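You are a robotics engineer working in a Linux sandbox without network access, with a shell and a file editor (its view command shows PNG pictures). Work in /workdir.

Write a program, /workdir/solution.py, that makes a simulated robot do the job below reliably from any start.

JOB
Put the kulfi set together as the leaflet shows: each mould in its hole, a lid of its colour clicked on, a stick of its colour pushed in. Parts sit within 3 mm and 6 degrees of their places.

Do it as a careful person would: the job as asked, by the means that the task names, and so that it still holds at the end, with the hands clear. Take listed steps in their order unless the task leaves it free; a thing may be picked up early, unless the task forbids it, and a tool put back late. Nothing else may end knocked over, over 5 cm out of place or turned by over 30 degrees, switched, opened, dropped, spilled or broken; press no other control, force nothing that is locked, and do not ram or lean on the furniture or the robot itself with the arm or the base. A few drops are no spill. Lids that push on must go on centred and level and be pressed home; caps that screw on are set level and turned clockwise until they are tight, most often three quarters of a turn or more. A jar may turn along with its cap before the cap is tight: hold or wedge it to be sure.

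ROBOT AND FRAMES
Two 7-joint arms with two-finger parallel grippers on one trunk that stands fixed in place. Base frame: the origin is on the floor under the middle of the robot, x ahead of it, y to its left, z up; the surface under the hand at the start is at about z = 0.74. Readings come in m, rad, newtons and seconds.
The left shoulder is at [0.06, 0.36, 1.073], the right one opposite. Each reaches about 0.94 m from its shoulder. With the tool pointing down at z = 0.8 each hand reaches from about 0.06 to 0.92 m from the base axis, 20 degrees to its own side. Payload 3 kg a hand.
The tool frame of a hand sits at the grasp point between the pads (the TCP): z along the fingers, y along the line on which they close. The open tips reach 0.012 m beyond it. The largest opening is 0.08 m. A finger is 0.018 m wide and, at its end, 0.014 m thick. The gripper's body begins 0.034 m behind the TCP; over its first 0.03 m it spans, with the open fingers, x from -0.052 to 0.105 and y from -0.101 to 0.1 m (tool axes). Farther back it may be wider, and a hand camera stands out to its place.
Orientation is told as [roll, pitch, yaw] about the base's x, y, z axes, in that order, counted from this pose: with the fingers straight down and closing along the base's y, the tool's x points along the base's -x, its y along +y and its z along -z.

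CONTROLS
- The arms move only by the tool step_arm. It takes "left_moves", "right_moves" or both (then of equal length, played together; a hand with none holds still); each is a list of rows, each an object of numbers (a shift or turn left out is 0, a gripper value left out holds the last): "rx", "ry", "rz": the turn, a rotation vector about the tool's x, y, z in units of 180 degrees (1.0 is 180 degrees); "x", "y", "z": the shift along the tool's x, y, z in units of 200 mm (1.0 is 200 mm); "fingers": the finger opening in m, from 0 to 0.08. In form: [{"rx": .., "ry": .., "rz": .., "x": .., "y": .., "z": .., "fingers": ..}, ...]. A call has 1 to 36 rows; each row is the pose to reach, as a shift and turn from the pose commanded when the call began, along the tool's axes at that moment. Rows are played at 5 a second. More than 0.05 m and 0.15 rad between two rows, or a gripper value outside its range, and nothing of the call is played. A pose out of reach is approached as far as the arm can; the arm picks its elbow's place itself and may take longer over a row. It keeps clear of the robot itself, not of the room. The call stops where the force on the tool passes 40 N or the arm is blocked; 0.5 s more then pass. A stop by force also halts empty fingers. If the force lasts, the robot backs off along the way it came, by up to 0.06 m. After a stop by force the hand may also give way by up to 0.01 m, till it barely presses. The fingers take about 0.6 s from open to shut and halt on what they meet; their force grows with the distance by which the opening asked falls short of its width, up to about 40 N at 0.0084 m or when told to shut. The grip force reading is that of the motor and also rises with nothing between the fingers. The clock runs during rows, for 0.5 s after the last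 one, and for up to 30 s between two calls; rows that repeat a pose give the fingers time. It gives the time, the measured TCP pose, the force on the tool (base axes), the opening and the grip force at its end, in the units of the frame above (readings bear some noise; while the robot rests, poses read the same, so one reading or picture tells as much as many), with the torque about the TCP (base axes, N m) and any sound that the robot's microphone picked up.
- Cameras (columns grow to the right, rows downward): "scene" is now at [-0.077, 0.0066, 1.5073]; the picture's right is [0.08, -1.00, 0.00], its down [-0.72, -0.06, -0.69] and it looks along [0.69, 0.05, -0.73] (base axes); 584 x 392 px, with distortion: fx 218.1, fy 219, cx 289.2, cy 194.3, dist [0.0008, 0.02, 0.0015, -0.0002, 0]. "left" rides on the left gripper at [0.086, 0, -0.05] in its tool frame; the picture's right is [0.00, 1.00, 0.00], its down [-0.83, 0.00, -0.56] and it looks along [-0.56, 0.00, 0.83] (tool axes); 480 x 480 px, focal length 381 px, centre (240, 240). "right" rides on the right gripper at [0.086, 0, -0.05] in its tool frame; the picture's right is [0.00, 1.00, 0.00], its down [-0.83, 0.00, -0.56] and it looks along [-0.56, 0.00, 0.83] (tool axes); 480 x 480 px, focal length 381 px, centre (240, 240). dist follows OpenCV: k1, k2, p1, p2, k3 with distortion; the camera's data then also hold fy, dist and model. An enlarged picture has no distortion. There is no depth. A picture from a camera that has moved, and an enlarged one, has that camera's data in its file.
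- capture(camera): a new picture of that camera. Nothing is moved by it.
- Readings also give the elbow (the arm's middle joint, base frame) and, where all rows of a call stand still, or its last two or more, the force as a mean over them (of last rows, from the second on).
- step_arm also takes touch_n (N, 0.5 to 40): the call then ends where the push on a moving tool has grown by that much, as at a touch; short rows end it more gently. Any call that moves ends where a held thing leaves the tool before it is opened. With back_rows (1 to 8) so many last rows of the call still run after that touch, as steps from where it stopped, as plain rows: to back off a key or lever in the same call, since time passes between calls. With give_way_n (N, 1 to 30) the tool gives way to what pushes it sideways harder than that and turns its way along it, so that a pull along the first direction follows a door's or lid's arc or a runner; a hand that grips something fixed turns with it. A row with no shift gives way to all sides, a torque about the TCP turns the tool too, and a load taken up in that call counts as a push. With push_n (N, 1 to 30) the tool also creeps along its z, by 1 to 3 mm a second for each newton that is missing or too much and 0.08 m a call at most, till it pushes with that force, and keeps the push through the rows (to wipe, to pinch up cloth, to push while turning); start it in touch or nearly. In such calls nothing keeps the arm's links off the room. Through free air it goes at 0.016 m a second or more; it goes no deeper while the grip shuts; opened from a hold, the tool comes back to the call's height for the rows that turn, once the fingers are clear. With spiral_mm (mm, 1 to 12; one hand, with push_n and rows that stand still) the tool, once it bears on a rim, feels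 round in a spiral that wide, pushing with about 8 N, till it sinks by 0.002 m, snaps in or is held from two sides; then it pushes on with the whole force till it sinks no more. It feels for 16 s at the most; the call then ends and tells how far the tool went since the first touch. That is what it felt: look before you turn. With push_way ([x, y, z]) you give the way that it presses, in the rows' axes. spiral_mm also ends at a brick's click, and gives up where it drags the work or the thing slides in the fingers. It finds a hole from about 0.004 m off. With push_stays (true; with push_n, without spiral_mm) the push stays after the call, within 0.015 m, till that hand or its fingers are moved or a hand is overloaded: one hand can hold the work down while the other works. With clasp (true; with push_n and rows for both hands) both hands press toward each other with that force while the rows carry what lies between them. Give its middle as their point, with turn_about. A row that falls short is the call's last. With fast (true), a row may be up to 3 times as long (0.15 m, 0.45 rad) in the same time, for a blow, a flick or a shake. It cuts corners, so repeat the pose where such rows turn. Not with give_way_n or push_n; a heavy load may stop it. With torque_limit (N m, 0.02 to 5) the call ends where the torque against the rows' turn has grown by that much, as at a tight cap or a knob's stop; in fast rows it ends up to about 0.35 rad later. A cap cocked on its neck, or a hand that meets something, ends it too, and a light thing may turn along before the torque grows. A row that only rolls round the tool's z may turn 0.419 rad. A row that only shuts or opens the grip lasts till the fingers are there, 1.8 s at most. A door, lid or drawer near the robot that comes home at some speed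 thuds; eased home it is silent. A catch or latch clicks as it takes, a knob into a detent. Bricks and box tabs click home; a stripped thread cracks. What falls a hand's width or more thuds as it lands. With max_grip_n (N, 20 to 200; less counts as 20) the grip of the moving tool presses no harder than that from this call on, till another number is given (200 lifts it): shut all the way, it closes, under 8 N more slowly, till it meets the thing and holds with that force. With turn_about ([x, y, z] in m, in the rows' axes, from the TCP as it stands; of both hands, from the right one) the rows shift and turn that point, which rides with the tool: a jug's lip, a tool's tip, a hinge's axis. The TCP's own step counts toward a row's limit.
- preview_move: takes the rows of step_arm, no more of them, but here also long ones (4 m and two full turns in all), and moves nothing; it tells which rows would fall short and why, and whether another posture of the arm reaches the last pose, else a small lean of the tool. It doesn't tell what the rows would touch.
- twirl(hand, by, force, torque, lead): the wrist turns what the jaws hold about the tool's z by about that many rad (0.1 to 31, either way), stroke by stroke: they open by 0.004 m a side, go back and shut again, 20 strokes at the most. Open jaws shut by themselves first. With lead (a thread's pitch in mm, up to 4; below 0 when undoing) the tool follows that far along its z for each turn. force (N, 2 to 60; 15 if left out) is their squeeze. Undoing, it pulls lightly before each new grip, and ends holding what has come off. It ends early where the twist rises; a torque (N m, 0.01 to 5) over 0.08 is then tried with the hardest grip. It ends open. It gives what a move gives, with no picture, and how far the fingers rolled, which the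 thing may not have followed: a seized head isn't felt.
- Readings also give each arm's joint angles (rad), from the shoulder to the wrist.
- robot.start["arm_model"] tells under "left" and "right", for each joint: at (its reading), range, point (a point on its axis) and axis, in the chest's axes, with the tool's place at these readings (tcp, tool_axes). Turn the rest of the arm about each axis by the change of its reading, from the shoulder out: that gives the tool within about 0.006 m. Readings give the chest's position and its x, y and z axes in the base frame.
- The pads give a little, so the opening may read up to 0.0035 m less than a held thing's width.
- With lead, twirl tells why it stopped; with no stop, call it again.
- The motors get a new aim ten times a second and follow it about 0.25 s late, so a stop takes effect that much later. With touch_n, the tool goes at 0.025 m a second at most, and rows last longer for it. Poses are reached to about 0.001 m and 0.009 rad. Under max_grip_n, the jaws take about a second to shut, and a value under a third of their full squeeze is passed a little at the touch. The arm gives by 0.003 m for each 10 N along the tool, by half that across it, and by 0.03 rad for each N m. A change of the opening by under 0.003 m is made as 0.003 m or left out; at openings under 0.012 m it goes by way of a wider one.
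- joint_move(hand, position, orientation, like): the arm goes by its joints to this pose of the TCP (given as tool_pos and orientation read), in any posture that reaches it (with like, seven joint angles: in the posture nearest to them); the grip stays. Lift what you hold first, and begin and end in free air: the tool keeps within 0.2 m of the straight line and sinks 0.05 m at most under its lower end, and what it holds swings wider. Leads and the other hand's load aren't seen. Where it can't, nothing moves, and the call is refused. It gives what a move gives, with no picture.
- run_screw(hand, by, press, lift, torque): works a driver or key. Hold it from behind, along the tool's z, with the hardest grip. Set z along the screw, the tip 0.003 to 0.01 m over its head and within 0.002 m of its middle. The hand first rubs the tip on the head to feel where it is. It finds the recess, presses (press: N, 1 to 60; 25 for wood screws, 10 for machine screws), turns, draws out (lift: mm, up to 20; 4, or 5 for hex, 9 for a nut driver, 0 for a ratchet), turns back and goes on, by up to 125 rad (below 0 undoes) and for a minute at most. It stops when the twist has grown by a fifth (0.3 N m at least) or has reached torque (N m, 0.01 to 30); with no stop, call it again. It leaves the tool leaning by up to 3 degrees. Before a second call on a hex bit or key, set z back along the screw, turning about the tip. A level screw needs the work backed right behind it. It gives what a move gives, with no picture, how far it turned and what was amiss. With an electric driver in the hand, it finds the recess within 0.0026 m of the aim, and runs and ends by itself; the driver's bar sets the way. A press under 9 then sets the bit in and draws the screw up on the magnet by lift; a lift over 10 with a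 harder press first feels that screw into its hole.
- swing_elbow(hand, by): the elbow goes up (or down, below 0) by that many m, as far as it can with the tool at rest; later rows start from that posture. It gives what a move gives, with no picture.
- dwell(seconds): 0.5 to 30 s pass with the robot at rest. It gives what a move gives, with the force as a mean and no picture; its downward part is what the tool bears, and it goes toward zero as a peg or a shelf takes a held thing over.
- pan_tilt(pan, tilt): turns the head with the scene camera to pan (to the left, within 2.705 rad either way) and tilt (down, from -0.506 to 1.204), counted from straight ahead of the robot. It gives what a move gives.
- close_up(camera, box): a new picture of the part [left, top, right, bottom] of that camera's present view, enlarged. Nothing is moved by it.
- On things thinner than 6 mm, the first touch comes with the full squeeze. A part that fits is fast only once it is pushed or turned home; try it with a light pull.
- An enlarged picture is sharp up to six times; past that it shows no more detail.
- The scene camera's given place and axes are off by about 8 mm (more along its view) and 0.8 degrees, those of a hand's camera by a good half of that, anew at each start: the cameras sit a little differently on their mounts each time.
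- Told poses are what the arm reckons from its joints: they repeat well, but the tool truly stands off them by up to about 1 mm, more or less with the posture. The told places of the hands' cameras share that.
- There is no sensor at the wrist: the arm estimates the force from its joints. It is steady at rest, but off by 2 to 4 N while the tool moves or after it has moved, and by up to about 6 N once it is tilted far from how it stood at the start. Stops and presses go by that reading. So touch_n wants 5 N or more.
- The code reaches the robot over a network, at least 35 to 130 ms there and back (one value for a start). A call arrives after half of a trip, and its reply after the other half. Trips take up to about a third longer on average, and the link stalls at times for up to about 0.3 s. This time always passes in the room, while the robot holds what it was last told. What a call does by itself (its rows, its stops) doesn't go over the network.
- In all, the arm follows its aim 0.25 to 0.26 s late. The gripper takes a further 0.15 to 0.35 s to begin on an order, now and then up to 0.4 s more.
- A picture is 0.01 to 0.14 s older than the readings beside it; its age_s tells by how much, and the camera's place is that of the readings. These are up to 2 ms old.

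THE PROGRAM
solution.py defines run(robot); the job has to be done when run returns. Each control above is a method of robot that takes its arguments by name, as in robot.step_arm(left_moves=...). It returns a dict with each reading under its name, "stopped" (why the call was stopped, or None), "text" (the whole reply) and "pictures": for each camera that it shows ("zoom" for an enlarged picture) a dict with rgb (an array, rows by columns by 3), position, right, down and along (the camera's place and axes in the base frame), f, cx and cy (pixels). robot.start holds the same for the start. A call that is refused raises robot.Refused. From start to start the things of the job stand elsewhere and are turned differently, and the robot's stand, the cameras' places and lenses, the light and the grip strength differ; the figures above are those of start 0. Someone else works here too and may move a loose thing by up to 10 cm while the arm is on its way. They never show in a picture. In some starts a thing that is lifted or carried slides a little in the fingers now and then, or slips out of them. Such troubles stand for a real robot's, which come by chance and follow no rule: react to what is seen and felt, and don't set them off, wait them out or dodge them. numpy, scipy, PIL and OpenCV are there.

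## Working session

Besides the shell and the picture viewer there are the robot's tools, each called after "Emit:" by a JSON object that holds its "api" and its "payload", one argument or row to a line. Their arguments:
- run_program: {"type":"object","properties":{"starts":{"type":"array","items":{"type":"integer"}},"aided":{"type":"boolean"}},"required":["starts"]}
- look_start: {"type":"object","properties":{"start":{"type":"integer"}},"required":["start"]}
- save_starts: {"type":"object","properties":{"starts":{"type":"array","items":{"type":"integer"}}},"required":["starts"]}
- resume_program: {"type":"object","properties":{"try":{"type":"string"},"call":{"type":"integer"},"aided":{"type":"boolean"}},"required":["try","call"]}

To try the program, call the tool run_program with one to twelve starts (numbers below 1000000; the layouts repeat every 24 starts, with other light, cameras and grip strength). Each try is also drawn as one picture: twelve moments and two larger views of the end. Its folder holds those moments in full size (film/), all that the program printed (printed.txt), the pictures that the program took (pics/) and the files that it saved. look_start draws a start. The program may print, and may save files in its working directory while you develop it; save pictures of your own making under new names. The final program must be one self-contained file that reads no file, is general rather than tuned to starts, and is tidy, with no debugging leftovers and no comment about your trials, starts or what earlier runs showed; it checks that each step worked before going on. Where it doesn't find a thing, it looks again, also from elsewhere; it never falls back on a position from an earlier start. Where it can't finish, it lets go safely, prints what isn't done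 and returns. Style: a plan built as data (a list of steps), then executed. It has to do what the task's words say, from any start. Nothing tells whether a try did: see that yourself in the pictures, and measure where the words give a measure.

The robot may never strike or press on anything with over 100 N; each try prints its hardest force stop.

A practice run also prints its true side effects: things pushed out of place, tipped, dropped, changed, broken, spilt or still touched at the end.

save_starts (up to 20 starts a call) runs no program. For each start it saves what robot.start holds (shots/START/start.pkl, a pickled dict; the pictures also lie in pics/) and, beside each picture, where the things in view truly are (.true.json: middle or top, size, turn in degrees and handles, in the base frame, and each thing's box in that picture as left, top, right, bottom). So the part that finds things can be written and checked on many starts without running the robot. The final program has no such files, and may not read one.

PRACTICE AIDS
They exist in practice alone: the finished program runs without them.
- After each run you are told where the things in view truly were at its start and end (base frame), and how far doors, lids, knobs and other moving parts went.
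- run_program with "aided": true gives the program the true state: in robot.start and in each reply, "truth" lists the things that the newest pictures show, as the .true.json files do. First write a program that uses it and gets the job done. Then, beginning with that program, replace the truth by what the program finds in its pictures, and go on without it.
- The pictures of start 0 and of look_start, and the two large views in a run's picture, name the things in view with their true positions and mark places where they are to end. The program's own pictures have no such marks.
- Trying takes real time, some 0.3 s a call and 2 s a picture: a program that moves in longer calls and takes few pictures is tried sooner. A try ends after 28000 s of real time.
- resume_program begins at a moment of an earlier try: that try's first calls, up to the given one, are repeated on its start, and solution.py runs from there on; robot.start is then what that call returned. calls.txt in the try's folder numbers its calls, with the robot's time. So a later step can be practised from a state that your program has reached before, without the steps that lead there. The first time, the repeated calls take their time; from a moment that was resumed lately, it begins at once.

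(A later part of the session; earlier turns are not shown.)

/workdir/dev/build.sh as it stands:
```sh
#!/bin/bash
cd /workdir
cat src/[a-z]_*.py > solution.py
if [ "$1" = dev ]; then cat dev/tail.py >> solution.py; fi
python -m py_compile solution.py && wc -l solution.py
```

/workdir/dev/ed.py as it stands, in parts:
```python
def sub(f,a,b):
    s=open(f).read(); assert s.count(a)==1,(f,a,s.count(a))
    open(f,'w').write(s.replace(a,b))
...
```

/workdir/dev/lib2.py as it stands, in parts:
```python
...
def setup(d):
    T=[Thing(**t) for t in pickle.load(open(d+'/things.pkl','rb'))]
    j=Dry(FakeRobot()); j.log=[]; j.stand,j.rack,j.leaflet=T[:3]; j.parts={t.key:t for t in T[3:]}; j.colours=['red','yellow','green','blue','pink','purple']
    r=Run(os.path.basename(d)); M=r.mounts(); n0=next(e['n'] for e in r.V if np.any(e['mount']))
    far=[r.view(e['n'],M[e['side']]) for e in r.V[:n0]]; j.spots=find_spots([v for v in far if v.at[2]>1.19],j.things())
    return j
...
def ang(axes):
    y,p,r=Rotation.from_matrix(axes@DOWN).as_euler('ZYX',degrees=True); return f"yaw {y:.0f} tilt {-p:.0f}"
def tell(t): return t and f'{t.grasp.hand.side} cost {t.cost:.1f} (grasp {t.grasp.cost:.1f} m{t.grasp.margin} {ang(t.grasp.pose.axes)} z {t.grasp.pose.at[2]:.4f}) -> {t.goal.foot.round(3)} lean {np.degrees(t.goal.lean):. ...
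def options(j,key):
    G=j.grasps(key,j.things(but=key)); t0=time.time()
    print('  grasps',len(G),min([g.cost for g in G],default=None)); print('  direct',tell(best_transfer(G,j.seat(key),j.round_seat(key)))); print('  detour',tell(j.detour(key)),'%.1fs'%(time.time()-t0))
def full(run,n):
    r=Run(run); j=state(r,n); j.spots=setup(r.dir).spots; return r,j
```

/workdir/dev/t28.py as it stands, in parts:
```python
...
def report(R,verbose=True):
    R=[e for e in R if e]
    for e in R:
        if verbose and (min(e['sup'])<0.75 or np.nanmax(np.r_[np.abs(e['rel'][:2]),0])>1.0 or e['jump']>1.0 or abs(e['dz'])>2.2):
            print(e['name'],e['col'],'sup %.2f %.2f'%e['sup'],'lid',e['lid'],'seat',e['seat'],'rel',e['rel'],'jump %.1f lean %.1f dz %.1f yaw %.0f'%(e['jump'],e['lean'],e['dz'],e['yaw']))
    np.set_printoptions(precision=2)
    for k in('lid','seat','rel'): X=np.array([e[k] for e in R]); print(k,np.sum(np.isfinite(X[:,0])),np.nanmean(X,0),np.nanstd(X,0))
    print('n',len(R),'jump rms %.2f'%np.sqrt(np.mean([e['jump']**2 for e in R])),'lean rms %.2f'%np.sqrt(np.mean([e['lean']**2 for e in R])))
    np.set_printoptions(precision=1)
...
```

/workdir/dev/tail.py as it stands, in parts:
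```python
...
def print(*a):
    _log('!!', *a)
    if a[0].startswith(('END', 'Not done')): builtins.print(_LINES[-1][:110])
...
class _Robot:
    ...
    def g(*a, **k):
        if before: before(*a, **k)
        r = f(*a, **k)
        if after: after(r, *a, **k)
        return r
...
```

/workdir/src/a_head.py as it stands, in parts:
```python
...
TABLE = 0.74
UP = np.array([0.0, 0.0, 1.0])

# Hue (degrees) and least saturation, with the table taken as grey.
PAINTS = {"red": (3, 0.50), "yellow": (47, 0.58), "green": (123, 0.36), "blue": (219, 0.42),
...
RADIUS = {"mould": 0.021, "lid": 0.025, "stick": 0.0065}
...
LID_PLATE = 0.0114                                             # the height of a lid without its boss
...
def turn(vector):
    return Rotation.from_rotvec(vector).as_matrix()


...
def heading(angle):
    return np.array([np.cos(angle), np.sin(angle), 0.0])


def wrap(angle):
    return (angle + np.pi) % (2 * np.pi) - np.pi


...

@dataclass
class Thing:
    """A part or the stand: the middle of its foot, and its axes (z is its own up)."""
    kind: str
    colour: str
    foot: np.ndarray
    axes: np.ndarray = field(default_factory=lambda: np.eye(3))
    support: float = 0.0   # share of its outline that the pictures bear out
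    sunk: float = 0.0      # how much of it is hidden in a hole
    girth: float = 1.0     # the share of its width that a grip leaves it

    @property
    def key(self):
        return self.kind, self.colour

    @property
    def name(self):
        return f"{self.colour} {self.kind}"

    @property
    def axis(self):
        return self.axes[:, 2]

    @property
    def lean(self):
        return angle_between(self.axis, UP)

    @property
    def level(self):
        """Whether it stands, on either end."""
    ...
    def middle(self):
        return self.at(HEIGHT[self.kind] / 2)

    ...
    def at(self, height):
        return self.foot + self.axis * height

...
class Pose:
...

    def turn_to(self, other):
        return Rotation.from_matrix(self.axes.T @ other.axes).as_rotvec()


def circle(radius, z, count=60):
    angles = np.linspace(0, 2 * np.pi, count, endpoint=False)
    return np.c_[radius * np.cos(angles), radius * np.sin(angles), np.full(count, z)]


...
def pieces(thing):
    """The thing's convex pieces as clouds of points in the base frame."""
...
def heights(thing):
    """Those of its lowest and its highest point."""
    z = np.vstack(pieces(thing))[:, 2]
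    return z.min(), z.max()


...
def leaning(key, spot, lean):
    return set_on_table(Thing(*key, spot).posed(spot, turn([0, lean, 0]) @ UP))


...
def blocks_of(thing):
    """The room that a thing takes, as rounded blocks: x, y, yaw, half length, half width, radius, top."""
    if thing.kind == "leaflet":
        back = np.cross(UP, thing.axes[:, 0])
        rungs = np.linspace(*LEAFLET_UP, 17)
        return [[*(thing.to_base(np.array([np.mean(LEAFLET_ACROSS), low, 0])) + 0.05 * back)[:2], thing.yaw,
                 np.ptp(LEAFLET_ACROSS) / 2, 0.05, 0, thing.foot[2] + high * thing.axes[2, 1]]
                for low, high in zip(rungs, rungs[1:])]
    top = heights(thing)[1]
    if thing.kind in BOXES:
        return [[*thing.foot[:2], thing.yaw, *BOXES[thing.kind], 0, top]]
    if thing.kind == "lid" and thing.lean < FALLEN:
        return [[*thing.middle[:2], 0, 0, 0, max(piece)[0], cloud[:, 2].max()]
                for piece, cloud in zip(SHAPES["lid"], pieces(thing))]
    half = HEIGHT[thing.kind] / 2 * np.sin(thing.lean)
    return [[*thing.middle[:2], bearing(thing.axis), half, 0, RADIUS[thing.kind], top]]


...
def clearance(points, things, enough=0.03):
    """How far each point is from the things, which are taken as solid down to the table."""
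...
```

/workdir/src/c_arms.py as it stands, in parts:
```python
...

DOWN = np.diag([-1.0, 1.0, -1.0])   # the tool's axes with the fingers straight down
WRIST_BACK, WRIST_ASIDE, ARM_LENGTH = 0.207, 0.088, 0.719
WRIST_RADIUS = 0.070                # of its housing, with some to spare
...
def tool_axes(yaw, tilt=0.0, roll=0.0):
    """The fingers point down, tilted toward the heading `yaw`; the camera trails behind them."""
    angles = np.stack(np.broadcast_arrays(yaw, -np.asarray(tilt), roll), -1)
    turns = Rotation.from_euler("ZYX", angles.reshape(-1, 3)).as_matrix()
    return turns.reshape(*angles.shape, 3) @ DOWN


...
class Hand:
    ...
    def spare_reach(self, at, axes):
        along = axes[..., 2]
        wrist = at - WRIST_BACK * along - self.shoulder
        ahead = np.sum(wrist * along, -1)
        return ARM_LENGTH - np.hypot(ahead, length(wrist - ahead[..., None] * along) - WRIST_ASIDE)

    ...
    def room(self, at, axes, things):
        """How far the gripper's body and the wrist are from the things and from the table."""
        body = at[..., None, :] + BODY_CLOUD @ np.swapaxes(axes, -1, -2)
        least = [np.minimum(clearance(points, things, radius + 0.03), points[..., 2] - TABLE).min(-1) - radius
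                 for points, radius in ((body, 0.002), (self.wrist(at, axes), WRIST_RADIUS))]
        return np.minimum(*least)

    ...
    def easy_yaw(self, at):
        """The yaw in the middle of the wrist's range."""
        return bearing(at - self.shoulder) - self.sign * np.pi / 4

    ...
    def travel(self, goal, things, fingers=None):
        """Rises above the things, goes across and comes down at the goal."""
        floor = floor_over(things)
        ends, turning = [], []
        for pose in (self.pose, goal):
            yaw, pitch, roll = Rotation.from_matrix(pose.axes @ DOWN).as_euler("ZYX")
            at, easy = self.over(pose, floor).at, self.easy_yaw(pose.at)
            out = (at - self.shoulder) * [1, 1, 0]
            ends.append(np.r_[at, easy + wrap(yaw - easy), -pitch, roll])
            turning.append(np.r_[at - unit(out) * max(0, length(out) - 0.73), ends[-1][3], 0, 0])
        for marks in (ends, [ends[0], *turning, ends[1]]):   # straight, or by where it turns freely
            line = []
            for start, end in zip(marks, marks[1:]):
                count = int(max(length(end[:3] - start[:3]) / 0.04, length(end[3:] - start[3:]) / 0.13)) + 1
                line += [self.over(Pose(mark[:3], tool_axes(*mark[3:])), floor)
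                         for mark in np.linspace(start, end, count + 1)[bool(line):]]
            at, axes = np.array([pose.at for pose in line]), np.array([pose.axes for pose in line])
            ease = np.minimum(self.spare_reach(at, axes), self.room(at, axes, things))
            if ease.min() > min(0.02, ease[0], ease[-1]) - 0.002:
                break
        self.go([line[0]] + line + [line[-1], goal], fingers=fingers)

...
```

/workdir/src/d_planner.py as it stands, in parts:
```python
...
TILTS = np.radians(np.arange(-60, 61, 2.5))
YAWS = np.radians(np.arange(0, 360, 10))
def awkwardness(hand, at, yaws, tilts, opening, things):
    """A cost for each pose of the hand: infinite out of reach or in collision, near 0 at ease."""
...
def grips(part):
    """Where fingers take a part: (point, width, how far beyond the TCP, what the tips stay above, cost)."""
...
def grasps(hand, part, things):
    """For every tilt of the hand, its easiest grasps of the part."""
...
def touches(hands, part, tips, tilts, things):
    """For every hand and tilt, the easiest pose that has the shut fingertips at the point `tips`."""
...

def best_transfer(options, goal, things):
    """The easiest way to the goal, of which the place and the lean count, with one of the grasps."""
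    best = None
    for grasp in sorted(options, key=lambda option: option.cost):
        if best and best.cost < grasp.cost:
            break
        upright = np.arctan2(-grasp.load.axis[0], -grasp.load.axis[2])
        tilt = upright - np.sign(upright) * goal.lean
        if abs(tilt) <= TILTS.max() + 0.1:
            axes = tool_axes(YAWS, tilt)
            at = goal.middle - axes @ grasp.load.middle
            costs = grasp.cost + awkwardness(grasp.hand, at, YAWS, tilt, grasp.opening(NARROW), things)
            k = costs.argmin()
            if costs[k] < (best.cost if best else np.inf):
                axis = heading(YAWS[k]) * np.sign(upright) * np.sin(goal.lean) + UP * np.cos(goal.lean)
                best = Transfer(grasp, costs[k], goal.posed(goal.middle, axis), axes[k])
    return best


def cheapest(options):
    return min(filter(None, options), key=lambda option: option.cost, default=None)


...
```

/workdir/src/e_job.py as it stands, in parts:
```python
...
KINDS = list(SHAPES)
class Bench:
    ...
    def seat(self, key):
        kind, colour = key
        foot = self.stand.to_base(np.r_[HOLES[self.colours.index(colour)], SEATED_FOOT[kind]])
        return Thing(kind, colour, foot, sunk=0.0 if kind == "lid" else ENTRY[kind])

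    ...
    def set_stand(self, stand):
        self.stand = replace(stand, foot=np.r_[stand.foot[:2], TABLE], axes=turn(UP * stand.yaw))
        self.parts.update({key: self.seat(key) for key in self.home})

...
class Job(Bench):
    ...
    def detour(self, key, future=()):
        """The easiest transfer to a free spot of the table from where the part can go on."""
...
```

```bash
cd /workdir; grep -n "" runs/035_start83/log.txt | sed -n '85,96p' | cut -c1-220; cat > dev/t57.py <<'E'
exec(open('/workdir/dev/lib2.py').read())
r,j=full('035_start83',27)
key=('lid','green')
print(j.parts[key].foot, j.stand.foot, np.degrees(j.stand.yaw), j.leaflet.foot)
for k,p in j.parts.items():
    if k[0]!='stick': print(k,p.foot.round(3))
options(j,key)
moulds, lids = ([j.seat((kind, colour)) for colour in j.colours] for kind in KINDS[:2])
gone=[m.key for m in moulds]; coming=moulds+lids
now=j.things(but=key); then=[t for t in now if t.key not in gone]+[t for t in coming if t.key!=key]
for things in (now,then):
    G=j.grasps(key,things); print(len(G),[(g.hand.side,round(g.cost,2),g.width,ang(g.pose.axes)) for g in sorted(G,key=lambda g:g.cost)[:6]])
print(tell(j.detour(key,coming)))
r,j=full('035_start83',88)
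print(j.parts[key].foot)
options(j,key)
E
python dev/t57.py; ls runs | grep -E "start(11|35|59|83)$"; for d in runs/*_start{11,35,59}; do echo $d; grep -E "STAND|PICK green lid|PUT" $d/log.txt | head -5 | cut -c1-160; done
```

```text
85:[389s p86]    load sup 0.93 moved 0.1 foot [ 0.8 -0.  73.1] axis [0.  0.1] err[-1.9  0.5  0.2]
86:[389s p86]    seat off [0.  0.  0.3] 
87:[398s p87]    stop touch 7.0 heard None z 0.8219 F [-1.6, 1.2, 1.1] gap 0.0397
88:[398s p87]    servo hover [-0.3 -0.3  0.3] end [-0.5  0.6]
89:[400s p87]    stop touch 10 heard None z 0.8218 F [-1.5, 0.8, 0.5] gap 0.0397
90:[401s p88]    seated sup 0.96 [ 0.1 -0.  -0.4] lean 0.4
91:[401s p88] !! fit the green lid: found no way to bring the green lid to its seat
92:[401s p88] !! fit the green lid: found no way to bring the green lid to its seat
93:[438s p100] FIND ALL
94:[459s p106]    seated sup 0.98 [ 0.8  0.2 -0.9] lean 0.5
95:[459s p106]    seated sup 0.99 [ 0.9  0.4 -0.8] lean 1.0
96:[459s p106]    seated sup 0.98 [ 0.4 -0.  -0.7] lean 0.7
[0.9  0.1  0.74] [ 0.73 -0.02  0.74] -96.823188169174 [ 0.98 -0.14  0.78]
('mould', 'red') [0.64 0.28 0.74]
('mould', 'yellow') [0.72 0.21 0.74]
('mould', 'green') [0.91 0.35 0.74]
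('mould', 'blue') [0.72 0.31 0.74]
('mould', 'purple') [0.81 0.22 0.74]
('mould', 'pink') [0.69 0.13 0.74]
('lid', 'red') [ 0.6  -0.4   0.74]
('lid', 'yellow') [ 0.69 -0.38  0.74]
('lid', 'green') [0.9  0.1  0.74]
('lid', 'blue') [ 0.58 -0.18  0.74]
('lid', 'purple') [ 0.65 -0.28  0.74]
('lid', 'pink') [ 0.86 -0.33  0.74]
  grasps 0 None
  direct None
  detour None 0.2s
0 []
0 []
None
[0.9  0.1  0.74]
  grasps 0 None
  direct None
  detour None 0.2s
021_start11
026_start35
029_start59
035_start83
runs/021_start11
[82s p22] STAND [803.2 -52.2 740. ] -156 shift [-75.  30.   0.] twist 70 []
[291s p67] PICK green lid left cost 2.30 w 50 at [897.9 102.7 740. ] lean 0 yaw 170 tilt -35
[313s p72]  PUT cost 6.21 [718.4 171.1 764.8] lean 90 yaw -100 tilt 31
[388s p85]  PUT cost 4.70 [720. 320. 740.] lean 0 yaw -80 tilt -54
[408s p87] PICK green lid left cost 0.24 w 50 at [720.6 316.5 740.1] lean 0 yaw -50 tilt 20
runs/026_start35
[89s p24] STAND [804.  -50.8 740. ] -157 shift [-75.  30.   0.] twist 70 []
[390s p83] PICK green lid left cost 2.50 w 50 at [899.9 102.4 740. ] lean 0 yaw 170 tilt -35
runs/029_start59
[82s p24] STAND [804.2 -50.6 740. ] -156 shift [-75.  30.   0.] twist 70 []
[124s p27] PICK green lid left cost 4.99 w 16 at [900.6 101.8 740. ] lean 0 yaw -30 tilt 35
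[147s p31]  PUT cost 2.17 [582.4 520.  740. ] lean 0 yaw -30 tilt 35
[355s p75] PICK green lid left cost 0.24 w 50 at [582.6 520.  739.7] lean 0 yaw -30 tilt 20
```

```bash
cd /workdir; cat > dev/t57.py <<'E'
exec(open('/workdir/dev/lib2.py').read())
np.set_printoptions(precision=4,suppress=True,linewidth=200)
key=('lid','green')
for run in ('021_start11','026_start35','029_start59','035_start83'):
    j=setup('runs/'+run)
    p=j.parts[key]
    print(run,p.foot,'leaflet',j.leaflet.foot,np.degrees(j.leaflet.yaw), 'stand', j.stand.foot)
    j.set_stand(replace(j.stand,foot=j.stand.foot+[-.075,.03,0],axes=turn(UP*np.radians(65))@j.stand.axes))
    things=j.things(but=key)
    G=j.grasps(key,things); print(len(G),[(g.hand.side,round(g.cost,2),g.width,ang(g.pose.axes)) for g in sorted(G,key=lambda g:g.cost)[:6]])
    h=j.hands[0]
    for point,width,depth,ground,extra in grips(p):
      for tilt in np.radians([-45,-40,-35,-30,-25,20,25,30,35,40]):
        axes=tool_axes(YAWS,tilt); at=point-depth*axes[...,2]
        at[:,2]=np.maximum(at[:,2],ground + 0.0018 + 0.012 * np.cos(tilt) + 0.009 * np.abs(np.sin(tilt)))
        reach=h.spare_reach(at,axes); room=h.room(at,axes,things); roll=np.abs(wrap(YAWS-h.easy_yaw(at)))
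        m=np.minimum(reach,room); k=m.argmax()
        if m[k]>-0.01 and run.endswith('83'): print('  w',width,'tilt %.0f'%np.degrees(tilt),'yaw %.0f'%np.degrees(YAWS[k]),'reach %.4f room %.4f roll %.2f'%(reach[k],room[k],roll[k]), 'only leaflet %.4f'%h.room(at,axes,[j.leaflet])[k], 'none %.4f'%h.room(at,axes,[])[k])
E
python dev/t57.py; cat dev/t54.py
```

```text
021_start11 [0.8979 0.1027 0.74  ] leaflet [ 0.9846 -0.1348  0.783 ] -91.7590397742009 stand [ 0.8032 -0.0522  0.74  ]
0 []
026_start35 [0.9002 0.1023 0.74  ] leaflet [ 0.9846 -0.1338  0.783 ] -91.82592659152708 stand [ 0.804  -0.0508  0.74  ]
2 [('left', np.float64(4.95), 0.016, 'yaw -30 tilt 35'), ('left', np.float64(6.45), 0.016, 'yaw -30 tilt 35')]
029_start59 [0.9006 0.1018 0.74  ] leaflet [ 0.9856 -0.1331  0.783 ] -91.56312078874139 stand [ 0.8042 -0.0506  0.74  ]
2 [('left', np.float64(4.99), 0.016, 'yaw -30 tilt 35'), ('left', np.float64(6.49), 0.016, 'yaw -30 tilt 35')]
035_start83 [0.8985 0.1029 0.74  ] leaflet [ 0.9834 -0.1372  0.783 ] -92.13660501760661 stand [ 0.8035 -0.0542  0.74  ]
0 []
  w 0.05 tilt -45 yaw 120 reach -0.0067 room -0.0020 roll 3.11 only leaflet 0.0056 none 0.0090
  w 0.05 tilt -40 yaw 130 reach -0.0010 room -0.0029 roll 2.93 only leaflet 0.0151 none 0.0151
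  w 0.05 tilt -35 yaw 140 reach -0.0000 room -0.0020 roll 2.76 only leaflet 0.0210 none 0.0210
  w 0.05 tilt -30 yaw 160 reach -0.0015 room 0.0045 roll 2.41 only leaflet 0.0268 none 0.0268
  w 0.05 tilt 30 yaw 340 reach -0.0015 room 0.0045 roll 0.73 only leaflet 0.0074 none 0.0074
  w 0.05 tilt 35 yaw 320 reach -0.0000 room -0.0020 roll 0.38 only leaflet -0.0018 none -0.0018
  w 0.016 tilt -45 yaw 130 reach 0.0056 room -0.0020 roll 2.93 only leaflet 0.0190 none 0.0190
  w 0.016 tilt -40 yaw 130 reach 0.0016 room -0.0020 roll 2.93 only leaflet 0.0199 none 0.0251
  w 0.016 tilt -35 yaw 140 reach 0.0025 room 0.0022 roll 2.76 only leaflet 0.0296 none 0.0300
  w 0.016 tilt -30 yaw 160 reach 0.0009 room 0.0138 roll 2.41 only leaflet 0.0300 none 0.0300
  w 0.016 tilt -25 yaw 160 reach -0.0078 room 0.0194 roll 2.41 only leaflet 0.0300 none 0.0300
  w 0.016 tilt 25 yaw 340 reach -0.0078 room 0.0194 roll 0.73 only leaflet 0.0265 none 0.0265
  w 0.016 tilt 30 yaw 340 reach 0.0009 room 0.0138 roll 0.73 only leaflet 0.0174 none 0.0174
  w 0.016 tilt 35 yaw 330 reach 0.0061 room 0.0020 roll 0.56 only leaflet 0.0082 none 0.0082
  w 0.016 tilt 40 yaw 310 reach 0.0016 room -0.0020 roll 0.21 only leaflet -0.0009 none -0.0009
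exec(open('/workdir/dev/lib2.py').read())
def fingertip_poses(hand, tips, things):
    """For every tilt, the easiest pose with the shut fingertips on the point."""
    found=[]
    for tilt in TILTS[::2]:
        axes = tool_axes(YAWS, tilt)
        at = tips - axes @ [0.009 * np.sign(round(tilt, 2)), 0, 0.012]
        costs = awkwardness(hand, at, YAWS, tilt, 0.0, things)
        for k in np.argsort(costs)[:3]:
            if np.isfinite(costs[k]): found.append((costs[k],hand,at[k],YAWS[k],tilt))
    return found
def plan_drag(part,hands,things):
    cloud=np.vstack(pieces(part)); R=RADIUS[part.kind]
    steps=np.arange(0,0.16,0.015)
    ways=[]
    for a in YAWS:
        room=clearance(part.middle*[1,1,0]+steps[:,None]*heading(a),things,0.1)
        ok=np.cumprod(room>=np.minimum(room[0]+0.4*steps,R-0.002)).sum()
        if ok>1: ways.append((a,room[:ok]))
    starts=[]
    for off in circle(0.016,0,7).tolist()+[[0,0,0]]:
        p=part.middle+off; p[2]=TABLE+0.011
        starts+=[(*s,np.round(off,3)) for h in hands for s in fingertip_poses(h,p,things)]
    starts.sort(key=lambda s:s[0]); print('starts',len(starts),'ways',len(ways),[(round(s[0],1),s[1].side,round(np.degrees(s[3])),round(np.degrees(s[4])),s[5]) for s in starts[:3]])
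    best=[]
    for c,h,at,yaw,tilt,off in starts[:40]:
        for a,room in ways:
            n=len(room); C=np.maximum.accumulate(awkwardness(h,at+steps[:n,None]*heading(a),np.full(n,yaw),tilt,0.0,things))
            m=C-100*room; k=m.argmin(); best.append((m[k],C[k],room[k],steps[k],np.degrees(a),h.side,np.degrees(yaw),np.degrees(tilt),off))
    best.sort(key=lambda b:b[0]); print(best[:2]); return best
for run,n,key in(('031_start65',114,('lid','green')),('031_start67',148,('lid','pink'))):
    r,j=full(run,n); t0=time.time(); print(run,j.parts[key].middle,j.stand.foot,np.degrees(j.stand.yaw),j.rack.foot,np.degrees(j.rack.yaw)); plan_drag(j.parts[key],j.hands,j.things(but=key)); print(time.time()-t0)
```

View /workdir/runs/035_start83/pics/003_left.png

```text
The path /workdir/runs/035_start83/pics/003_left.png does not exist. Please provide a valid path.
```

```bash
cd /workdir; python - <<'E'
import glob,re,os
n=0
for d in sorted(glob.glob('runs/0*_start*')):
    f=d+'/log.txt'
    if not os.path.exists(f): continue
    L=open(f).read().split('\n')
    chaos=any('CHAOS' in l for l in L)
    n+=1
    for i,l in enumerate(L):
        if 'slipped' in l and not any('CHAOS' in x for x in L[max(0,i-3):i]):
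            pick=next((x for x in L[:i][::-1] if 'PICK' in x),'')
            s=next((x for x in L[i:] if 'SEARCH' in x or 'found;' in x),'')
            print(d[5:],'C' if chaos else ' ',l[:14],re.sub(r'.*the (\w+ \w+) slipped.*',r'\1',l),'| prev:',L[i-1][:70].strip(),'|',pick[pick.find('cost'):],'|',s[s.find("('sup"):][:70],'|',L[-2][-8:])
print(n)
E
```

```text
011_start0   [692s p179] !! green stick | prev: [692s p179]    stop stopped in row 10 (left hand): the held thing left | cost 0.00 w 13 at [505.5  62.1 745. ] lean 2 yaw -80 tilt -0 |  |  home 12
011_start1   [467s p109] !! blue lid | prev: [467s p109]    stop stopped in row 7 (right hand): the held thing left | cost 0.00 w 50 at [ 652.  -362.6  740. ] lean 0 yaw 40 tilt -0 | 1 |  home 12
016_start2   [886s p192] !! green stick | prev: [886s p192]    stop stopped in row 6 (right hand): the held thing left | cost 0.00 w 13 at [548.4 -33.5 745. ] lean 2 yaw 80 tilt -0 |  |  home 12
019_start10   [196s p41] !!  blue lid | prev: [196s p41]    stop stopped in row 2 (right hand): the held thing left | cost 1.62 w 50 at [834.6 -76.6 740. ] lean 0 yaw 170 tilt -20 | 0 |  home 18
022_start20   [574s p128] !! blue lid | prev: [574s p128]    stop stopped in row 9 (right hand): the held thing left | cost 0.00 w 50 at [ 682.1 -371.2  740. ] lean 0 yaw 40 tilt -0 | 1 |  home 11
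023_start21   [133s p29] !!  red lid | prev: [133s p29]    stop stopped in row 10 (right hand): the held thing left | cost 0.00 w 50 at [ 648.  -185.1  740. ] lean 0 yaw 60 tilt -0 | 0 |  home 18
026_start40   [124s p29] !!  green lid | prev: [124s p29]    stop stopped in row 1 (right hand): the held thing left | cost 0.00 w 50 at [742.7 -22.1 740. ] lean 0 yaw 60 tilt -0 | ('sup 0.85 lean 0', array([ 530.8, -334.9,  756.2]), 'err[-0.2 -0.9  7 |  home 18
029_start64   [163s p34] !!  blue lid | prev: [163s p34]    stop stopped in row 22 (right hand): the held thing left | cost 1.07 w 50 at [866.3 -73.2 740. ] lean 0 yaw -160 tilt -30 | 0 |  home 18
030_start57 C [596s p130] !! blue lid | prev: [596s p130]    stop stopped in row 5 (right hand): the held thing left | cost 0.02 w 50 at [ 695.9 -115.6  740. ] lean 0 yaw 80 tilt 5 | 1 |  home 15
033_start68 C [858s p190] !! red lid | prev: [854s p190]    unwind right [-1.951, -0.627, 1.635, 2.126, 0.724, 1.09 | cost 0.06 w 50 at [ 835.  -201.5  740. ] lean 0 yaw 40 tilt 10 | ('sup 0.98 lean 179', array([ 474.5, -420.7,  748.7]), '', None) |  home 10
033_start68 C [2007s p440] ! red lid | prev: [2007s p440]    stop stopped in row 5 (right hand): the held thing lef | cost 0.00 w 50 at [ 760.1 -219.9  757.9] lean 179 yaw 70 tilt -0 | ('sup 0.99 lean 179', array([ 761.5, -219. ,  748.7]), 'err[ 1.5  1.   |  home 10
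033_start68 C [3058s p664] ! red lid | prev: [3058s p664]    stop stopped in row 21 (right hand): the held thing le | cost 0.03 w 50 at [ 759.9 -219.8  757.6] lean 179 yaw 120 tilt -0 |  |  home 10
034_start77   [1130s p49] !! purple lid | prev: [1130s p49]    stop stopped in row 5 (right hand): the held thing left | cost 0.80 w 50 at [ 666.8 -200.5  757.7] lean 178 yaw 60 tilt 30 | ('sup 0.98 lean 179', array([ 635.4, -255.8,  748.6]), '', None) |  home 18
034_start77   [1301s p83] !! purple lid | prev: [1301s p83]    stop stopped in row 9 (right hand): the held thing left | cost 0.64 w 50 at [ 535.5 -291.5  764.9] lean 91 yaw 50 tilt 32 | ('sup 0.97 lean 0', array([ 587. , -217.8,  748.8]), '', None) |  home 18
98
```

```bash
cd /workdir; cp -r src dev/src_v8; cat dev/ed.py; grep -n "def find_spots" -A26 src/b_vision.py; cat dev/chaos.py; cat dev/resume.py
```

```text
def sub(f,a,b):
    s=open(f).read(); assert s.count(a)==1,(f,a,s.count(a))
    open(f,'w').write(s.replace(a,b))
H,V,A,P,J,R=[f'/workdir/src/{n}.py' for n in('a_head','b_vision','c_arms','d_planner','e_job','f_run')]
T='/workdir/dev/tail.py'
455:def find_spots(views, things):
456-    """Places where a part may be put down: among the things, or beside them and well inside the grey top."""
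457-    bare = 0
458-    for view in views:
459-        rgb = cv2.GaussianBlur(view.rgb, (0, 0), 2)
460-        grey = (np.ptp(rgb, axis=-1) < 0.08 * rgb.mean(-1)) & (np.abs(rgb.mean(-1) - 1) < 0.3)
461-        bare = bare + view.from_above(np.float32(~view.masked * (2 * grey - 1)), TABLE, 0)
462-    contours = cv2.findContours(np.uint8(bare > 0), cv2.RETR_EXTERNAL, cv2.CHAIN_APPROX_SIMPLE)[0]
463-    columns, rows = max(contours, key=cv2.contourArea)[:, 0].T
464-    feet = np.array([thing.foot for thing in things])
465-    corners = np.array([grid_point(*cell, TABLE) for cell in zip(rows, columns)])
466-    spots = np.array([(x, y, TABLE) for x in np.arange(feet[:, 0].min(), WORK_AREA[1], 0.02)
467-                      for y in np.arange(*WORK_AREA[2:], 0.02)])
468-    hulls = [cv2.convexHull(np.float32(points[:, :2])) for points in (feet, corners)]
469-    among, on_top = np.array([[cv2.pointPolygonTest(hull, (x, y), True) for x, y, _ in spots] for hull in hulls])
470-    return spots[(among > -0.01) | ((among > -0.25) & (on_top > 0.08))]
471-
472-
473-def read_leaflet(view):
474-    """The leaflet's "from above" panel: its colours, row by row from the top left, and its pose."""
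475-    discs = []
476-    for colour in COLOURS:
477-        mask = cv2.morphologyEx(np.uint8(view.labels == LABEL[colour]), cv2.MORPH_CLOSE, np.ones((3, 3)))
478-        for contour in cv2.findContours(mask, cv2.RETR_EXTERNAL, cv2.CHAIN_APPROX_NONE)[0]:
479-            area = cv2.contourArea(contour)
480-            if area > 60 and len(contour) > 5:
481-                centre, (short, long), _ = cv2.fitEllipse(contour)

# ---- fault injection (practice only): lets some loads fall on their way
_CH = dict(rng=None, plan=None, count={})
_travel0 = Hand.travel
def _travel(hand, goal, things, fingers=None):
    if _CH['rng'] is None:
        rng = _CH['rng'] = np.random.default_rng(int(abs(hand.robot.start['right_tool_pos'][0]) * 1e4) + int(hand.robot.start['pictures']['left']['rgb'].sum()) % 1000)
        _CH['plan'] = {(k, int(rng.integers(1, 10))) for k in KINDS_DROPPED}
    if hand.load and _CH.get('armed') == hand.load.key:
        _CH['armed'] = None
        go = hand.go
        def cut(poses, **k):
            n = max(1, int(len(poses) * _CH['rng'].uniform(0.2, 1.05)))
            go(poses[:n], **k)
            print('CHAOS drop', hand.load.name, hand.held.middle * 1e3)
            hand.fingers(min(0.08, hand.grasp.width + 0.012)); hand.fingers(0.0)
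        hand.go = cut
        try: return _travel0(hand, goal, things, fingers)
        finally: del hand.go
    return _travel0(hand, goal, things, fingers)
Hand.travel = _travel
def _arm(r, j, g):
    k = g.load.kind; n = _CH['count'][k] = _CH['count'].get(k, 0) + 1
    if (k, n) in _CH['plan'] and g.margin > 0: _CH['armed'] = g.load.key
_wrap(Job, 'pick', after=_arm)
KINDS_DROPPED = ['lid'] * 6
_mp1 = make_plan
def make_plan(colours): return [s for s in _mp1(colours) if s.part[:1] != ('stick',) or 'stick' in KINDS_DROPPED]
_as = Job.assemble
def _assemble(j, *key):
    try: return _as(j, *key)
    except Trouble as t:
        if 'found no way' in str(t):
            _CH[key] = _CH.get(key, 0) + 1
            if _CH[key] >= 2: next(s for s in _CH['steps'] if s.part == key).failures = 99
        raise
Job.assemble = _assemble
_mp2 = make_plan
def make_plan(colours):
    _CH['steps'] = _mp2(colours); return _CH['steps']
# dev build that takes over the knowledge of RUN at picture N:  resume.py RUN N [extra.py]
exec(open('/workdir/dev/lib.py').read())
import base64,subprocess
r=Run(sys.argv[1]); n=int(sys.argv[2]); M=r.mounts()
n0=next(e['n'] for e in r.V if np.any(e['mount']))
far=[r.view(e['n'],M[e['side']]) for e in r.V[:n0]]; T=list(r.things(n).values())
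T0=[Thing(**t) for t in pickle.load(open(r.dir+'/things.pkl','rb'))]
state=dict(things=[vars(t) for t in T],mounts=M,spots=find_spots([v for v in far if v.at[2]>1.19],T0))
subprocess.run(['/workdir/dev/build.sh','dev'])
open('/workdir/solution.py','a').write('''
import base64
_STATE = pickle.loads(base64.b64decode(%r))
def _restore(j):
    T = [Thing(**t) for t in _STATE['things']]
    j.stand, j.rack, j.leaflet = T[:3]; j.parts = {t.key: t for t in T[3:]}; j.spots = _STATE['spots']
    j.colours = ['red', 'yellow', 'green', 'blue', 'pink', 'purple']
    j.home = {k for k, t in j.parts.items() if length(t.foot - j.seat(k).foot) < 0.003}
    for h in j.hands: h.mount[:] = _STATE['mounts'][h.side]
    _extra(j)
    j.find_all(j.survey())
def _extra(j): pass
Job.learn_table = _restore
if any(t['kind'] == 'mould' and t['sunk'] for t in _STATE['things']):
    Job.draw_stand_near = Job.clear_stand = lambda j: None
''' % base64.b64encode(pickle.dumps(state)) + (open(sys.argv[3]).read() if sys.argv[3:] else ''))
print('call', [l.split()[0] for l in open(r.dir+'/calls.txt') if 'capture' in l][n-1])
```

```bash
cd /workdir; cat > /tmp/e1.py <<'E'
exec(open('/workdir/dev/ed.py').read())
sub(H,'''    def turn_to(self, other):''','''    def angles(self):
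        """Its yaw, tilt and roll, as tool_axes() takes them."""
        return Rotation.from_matrix(self.axes @ DOWN).as_euler("ZYX") * [1, -1, 1]

    def turn_to(self, other):''')
sub(H,'''UP = np.array([0.0, 0.0, 1.0])
''','''UP = np.array([0.0, 0.0, 1.0])
DOWN = np.diag([-1.0, 1.0, -1.0])   # a tool's axes with the fingers straight down
''')
sub(A,'''DOWN = np.diag([-1.0, 1.0, -1.0])   # the tool's axes with the fingers straight down
''','')
sub(A,'''            yaw, pitch, roll = Rotation.from_matrix(pose.axes @ DOWN).as_euler("ZYX")
''','''            yaw, tilt, roll = pose.angles()
''')
sub(A,'easy + wrap(yaw - easy), -pitch, roll]','easy + wrap(yaw - easy), tilt, roll]')
sub(P,'''def best_transfer(options''','''@dataclass
class Drag:
    """A touch on a lid, and the shift by which it slides the lid over the table."""
    touch: Grasp
    cost: float
    shift: np.ndarray


def best_drag(hands, lid, things):
    """The easiest drag to where the lid can be taken, or at least has more room."""
    top = np.r_[lid.middle[:2], heights(lid)[0] + LID_PLATE]
    starts = [touch for tips in [top, *top + circle(0.014, 0, 6)]
              for touch in touches(hands, lid, tips, TILTS[::2], things)]
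    starts = sorted(starts, key=lambda touch: touch.cost)[:20]
    found = []
    for yaw, far in itertools.product(YAWS[::2], (0.03, 0.06, 0.12)) if starts else []:
        way = np.linspace(0, far, 7)[:, None] * heading(yaw)
        room = clearance(top * [1, 1, 0] + way, things, 0.08)
        if (room[1:] >= np.minimum(room[:-1], RADIUS["lid"] + 0.002)).all():
            costs = [awkwardness(touch.hand, touch.pose.at + way, np.full(7, touch.pose.angles()[0]),
                                 touch.pose.angles()[1], 0.0, things).max() for touch in starts]
            if np.isfinite(min(costs)):
                there = leaning(lid.key, top + way[-1], 0)
                taking = min((grasp.cost for hand in hands for grasp in grasps(hand, there, things)), default=8.0)
                found.append(Drag(starts[np.argmin(costs)], min(costs) + taking + 3 * far - 20 * room[-1], way[-1]))
    return cheapest(found)


def best_transfer(options''')
E
python /tmp/e1.py; dev/build.sh dev; cat > dev/t58.py <<'E'
exec(open('/workdir/dev/lib2.py').read())
np.set_printoptions(precision=3,suppress=True,linewidth=200)
for run,n,key in(('031_start65',114,('lid','green')),('031_start67',148,('lid','pink')),('035_start80',173,('lid','yellow')),('035_start80',258,('lid','blue')),('035_start83',27,('lid','green')),('035_start83',88,('lid','green')),('035_start85',273,('lid','pink')),('035_start85',206,('lid','yellow')),('035_start85',139,('lid','yellow')),('035_start87',232,('lid','purple'))):
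    r,j=full(run,n); t0=time.time(); p=j.parts[key]; print(run,n,p.middle,'lean %.0f'%np.degrees(p.lean),'stand',j.stand.foot[:2],'%.0f'%np.degrees(j.stand.yaw),'rack',j.rack.foot[:2],'%.0f'%np.degrees(j.rack.yaw))
    things=j.things(but=key); d=best_drag(j.hands,p,things)
    if d:
        print('   ',d.touch.hand.side,'cost %.2f touch %.2f'%(d.cost,d.touch.cost),ang(d.touch.pose.axes),'at',d.touch.pose.at-p.middle,'shift',d.shift,'%.1fs'%(time.time()-t0))
        j.parts[key]=leaning(key,p.middle+d.shift,0); options(j,key)
    else: print('    none','%.1fs'%(time.time()-t0))
E
python dev/t58.py
```

```text
2014 solution.py
031_start65 114 [ 0.615 -0.022  0.755] lean 15 stand [0.697 0.001] -98 rack [ 0.488 -0.032] 92
    right cost 1.24 touch 1.30 yaw 170 tilt -25 at [-0.011 -0.001  0.011] shift [-0.021  0.118  0.   ] 17.0s
  grasps 32 0.23956392750897965
  direct left cost 0.3 (grasp 0.2 m0.007 yaw -20 tilt 5 z 0.7545) -> [ 0.722 -0.073  0.82 ] lean 0 yaw -50 tilt 5
  detour left cost 1.3 (grasp 0.2 m0.007 yaw -20 tilt 5 z 0.7545) -> [0.564 0.2   0.74 ] lean 0 yaw -60 tilt 5 2.4s
031_start67 148 [ 0.599 -0.086  0.765] lean 61 stand [0.651 0.033] -105 rack [0.516 0.052] 86
    right cost -0.85 touch 0.39 yaw 90 tilt 25 at [-0.007 -0.009  0.   ] shift [-0.06  -0.104  0.   ] 21.0s
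  grasps 72 9.43348674744826e-05
  direct left cost 0.0 (grasp 0.0 m0.007 yaw -90 tilt -0 z 0.7538) -> [0.617 0.042 0.82 ] lean 0 yaw -60 tilt -0
  detour left cost 1.0 (grasp 0.0 m0.007 yaw -90 tilt -0 z 0.7538) -> [0.609 0.32  0.74 ] lean 0 yaw -50 tilt -0 2.2s
035_start80 173 [0.804 0.02  0.757] lean 13 stand [0.689 0.059] -85 rack [0.504 0.124] 90
    left cost 0.72 touch 1.52 yaw 170 tilt -15 at [0.013 0.011 0.011] shift [0.021 0.118 0.   ] 9.2s
  grasps 12 0.29291411092166253
  direct left cost 0.4 (grasp 0.3 m0.007 yaw 180 tilt -10 z 0.7552) -> [0.723 0.062 0.82 ] lean 0 yaw -40 tilt -10
  detour left cost 1.4 (grasp 0.3 m0.007 yaw 180 tilt -10 z 0.7552) -> [0.516 0.4   0.74 ] lean 0 yaw -40 tilt -10 0.9s
035_start80 258 [0.558 0.026 0.75 ] lean 173 stand [0.689 0.059] -85 rack [0.504 0.124] 90
    none 5.5s
035_start83 27 [0.899 0.103 0.749] lean 0 stand [ 0.729 -0.024] -97 rack [0.604 0.072] 92
    left cost 3.09 touch 1.81 yaw -20 tilt 30 at [-0.005  0.012  0.017] shift [-0.005  0.03   0.   ] 4.5s
  grasps 8 2.6183221696749763
  direct left cost 3.2 (grasp 2.6 m0.007 yaw -20 tilt 30 z 0.7667) -> [ 0.755 -0.098  0.82 ] lean 0 yaw -70 tilt 30
  detour left cost 4.7 (grasp 2.6 m0.007 yaw -20 tilt 30 z 0.7667) -> [0.581 0.52  0.74 ] lean 0 yaw -30 tilt 30 1.3s
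035_start83 88 [0.898 0.103 0.749] lean 0 stand [ 0.726 -0.023] -97 rack [0.604 0.072] 92
    none 1.3s
035_start85 273 [0.581 0.022 0.788] lean 161 stand [0.658 0.065] -87 rack [0.528 0.004] 84
    left cost 8.75 touch 0.84 yaw 180 tilt -0 at [-0.007 -0.012  0.012] shift [-0.005 -0.03   0.   ] 7.9s
  grasps 0 None
  direct None
  detour None 0.7s
035_start85 206 [0.662 0.1   0.799] lean 0 stand [0.658 0.065] -87 rack [0.528 0.004] 84
    left cost 9.52 touch 0.34 yaw 0 tilt -5 at [-0.008  0.     0.015] shift [ 0.005 -0.03   0.   ] 20.7s
  grasps 0 None
  direct None
  detour None 0.8s
035_start85 139 [0.667 0.105 0.815] lean 55 stand [0.658 0.065] -87 rack [0.528 0.004] 84
    none 22.9s
035_start87 232 [ 0.668 -0.083  0.814] lean 115 stand [0.671 0.004] -95 rack [0.548 0.144] 96
    right cost -0.94 touch 0.30 yaw 50 tilt -5 at [ 0.002 -0.018  0.001] shift [-0.06  -0.104  0.   ] 33.9s
  grasps 72 3.822474774415116e-05
  direct right cost 0.0 (grasp 0.0 m0.007 yaw 60 tilt -0 z 0.7538) -> [ 0.629 -0.063  0.82 ] lean 0 yaw 40 tilt -0
  detour right cost 1.0 (grasp 0.0 m0.007 yaw 60 tilt -0 z 0.7538) -> [ 0.699 -0.42   0.74 ] lean 0 yaw 40 tilt -0 1.9s
```

```bash
cd /workdir; cat > /tmp/e2.py <<'E'
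exec(open('/workdir/dev/ed.py').read())
s=open(P).read()
a=s.index('def best_drag'); b=s.index('def best_transfer')
s=s[:a]+'''def best_drag(hands, lid, things):
    """The easiest drag to where the lid is better to take.  One that leans is at least pressed flat."""
    rim = np.vstack(pieces(lid))
    pokes = [] if lid.level else touches(hands, lid, rim[rim[:, 2].argmax()], TILTS[::2], things)
    found = [Drag(touch, touch.cost + 2 * NO_GRASP, np.zeros(3)) for touch in pokes]
    top = np.r_[lid.middle[:2], heights(lid)[0] + LID_PLATE]
    walls = [thing for thing in things if heights(thing)[1] > top[2]]
    starts = [touch for tips in [top, *top + circle(0.014, 0, 6)] for touch in touches(hands, lid, tips, TILTS[::2], things)]
    starts = sorted(starts, key=lambda touch: touch.cost)[:20]
    for yaw, far in itertools.product(YAWS[::2], (0.03, 0.06, 0.12)) if starts else []:
        way = np.linspace(0, far, 7)[:, None] * heading(yaw)
        room = clearance(top + way, walls, 0.08)
        if (room[1:] >= np.minimum(room[:-1], RADIUS["lid"] + 0.002)).all() and room[-1] > RADIUS["lid"]:
            costs = [awkwardness(touch.hand, touch.pose.at + way, np.full(7, touch.pose.angles()[0]),
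                                 touch.pose.angles()[1], 0.0, things).max() for touch in starts]
            if np.isfinite(min(costs)):
                there = leaning(lid.key, top + way[-1], 0)
                taking = min((grasp.cost for hand in hands for grasp in grasps(hand, there, things)), default=NO_GRASP)
                found.append(Drag(starts[np.argmin(costs)], min(costs) + taking + 3 * far - 20 * room[-1], way[-1]))
    return cheapest(found)


'''+s[b:]
open(P,'w').write(s)
sub(P,'''TILTS = ''','''NO_GRASP = 8.0                               # more than any grasp costs
TILTS = ''')
sub(H,'''0, 0, 0, max(piece)[0], cloud''','''0, 0, 0, max(piece)[0] * thing.girth, cloud''')
sub(H,'''half, 0, RADIUS[thing.kind], top]]''','''half, 0, RADIUS[thing.kind] * thing.girth, top]]''')
E
python /tmp/e2.py; dev/build.sh dev; cat > dev/t58.py <<'E'
exec(open('/workdir/dev/lib2.py').read())
np.set_printoptions(precision=3,suppress=True,linewidth=200)
for run,n,key in(('031_start65',114,('lid','green')),('031_start67',148,('lid','pink')),('035_start80',173,('lid','yellow')),('035_start80',258,('lid','blue')),('035_start83',27,('lid','green')),('035_start83',203,('lid','yellow')),('035_start85',273,('lid','pink')),('035_start85',206,('lid','yellow')),('035_start85',139,('lid','yellow')),('035_start87',232,('lid','purple'))):
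    r,j=full(run,n); t0=time.time(); p=j.parts[key]; print(run,n,p.middle,'lean %.0f'%np.degrees(p.lean),'stand',j.stand.foot[:2],'%.0f'%np.degrees(j.stand.yaw),'rack',j.rack.foot[:2],'%.0f'%np.degrees(j.rack.yaw))
    things=j.things(but=key)
    snug=[replace(t,girth=0.88) if t.key in j.home else t for t in things]
    g=cheapest(j.grasps(key,snug)); print('    snug',g and (g.hand.side,g.cost,g.width,ang(g.pose.axes)))
    d=best_drag(j.hands,p,things)
    if d:
        print('   ',d.touch.hand.side,'cost %.2f touch %.2f'%(d.cost,d.touch.cost),ang(d.touch.pose.axes),'at',d.touch.pose.at-p.middle,'shift',d.shift,'%.1fs'%(time.time()-t0))
    else: print('    none','%.1fs'%(time.time()-t0))
E
python dev/t58.py
```

```text
2017 solution.py
031_start65 114 [ 0.615 -0.022  0.755] lean 15 stand [0.697 0.001] -98 rack [ 0.488 -0.032] 92
    snug None
    right cost 1.24 touch 1.30 yaw 170 tilt -25 at [-0.011 -0.001  0.011] shift [-0.021  0.118  0.   ] 14.9s
031_start67 148 [ 0.599 -0.086  0.765] lean 61 stand [0.651 0.033] -105 rack [0.516 0.052] 86
    snug None
    right cost -0.85 touch 0.39 yaw 90 tilt 25 at [-0.007 -0.009  0.   ] shift [-0.06  -0.104  0.   ] 19.7s
035_start80 173 [0.804 0.02  0.757] lean 13 stand [0.689 0.059] -85 rack [0.504 0.124] 90
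    snug None
    left cost 0.72 touch 1.52 yaw 170 tilt -15 at [0.013 0.011 0.011] shift [0.021 0.118 0.   ] 10.4s
035_start80 258 [0.558 0.026 0.75 ] lean 173 stand [0.689 0.059] -85 rack [0.504 0.124] 90
    snug None
    none 7.0s
035_start83 27 [0.899 0.103 0.749] lean 0 stand [ 0.729 -0.024] -97 rack [0.604 0.072] 92
    snug None
    left cost 3.09 touch 1.81 yaw -20 tilt 30 at [-0.005  0.012  0.017] shift [-0.005  0.03   0.   ] 5.2s
035_start83 203 [ 0.718 -0.     0.812] lean 116 stand [ 0.728 -0.025] -97 rack [0.604 0.072] 92
    snug None
    right cost 16.07 touch 0.07 yaw 40 tilt 5 at [0.004 0.003 0.039] shift [0. 0. 0.] 6.8s
035_start85 273 [0.581 0.022 0.788] lean 161 stand [0.658 0.065] -87 rack [0.528 0.004] 84
    snug None
    right cost 8.74 touch 1.16 yaw 170 tilt 5 at [-0.008  0.001  0.013] shift [-0.021 -0.118  0.   ] 8.6s
035_start85 206 [0.662 0.1   0.799] lean 0 stand [0.658 0.065] -87 rack [0.528 0.004] 84
    snug ('right', np.float64(1.2803555275502032), 0.05, 'yaw 90 tilt -0')
    none 6.0s
035_start85 139 [0.667 0.105 0.815] lean 55 stand [0.658 0.065] -87 rack [0.528 0.004] 84
    snug None
    right cost 16.22 touch 0.22 yaw 60 tilt 10 at [0.012 0.016 0.035] shift [0. 0. 0.] 7.0s
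035_start87 232 [ 0.668 -0.083  0.814] lean 115 stand [0.671 0.004] -95 rack [0.548 0.144] 96
    snug None
    right cost -0.94 touch 0.30 yaw 50 tilt -5 at [ 0.002 -0.018  0.001] shift [-0.021 -0.118  0.   ] 16.8s
```

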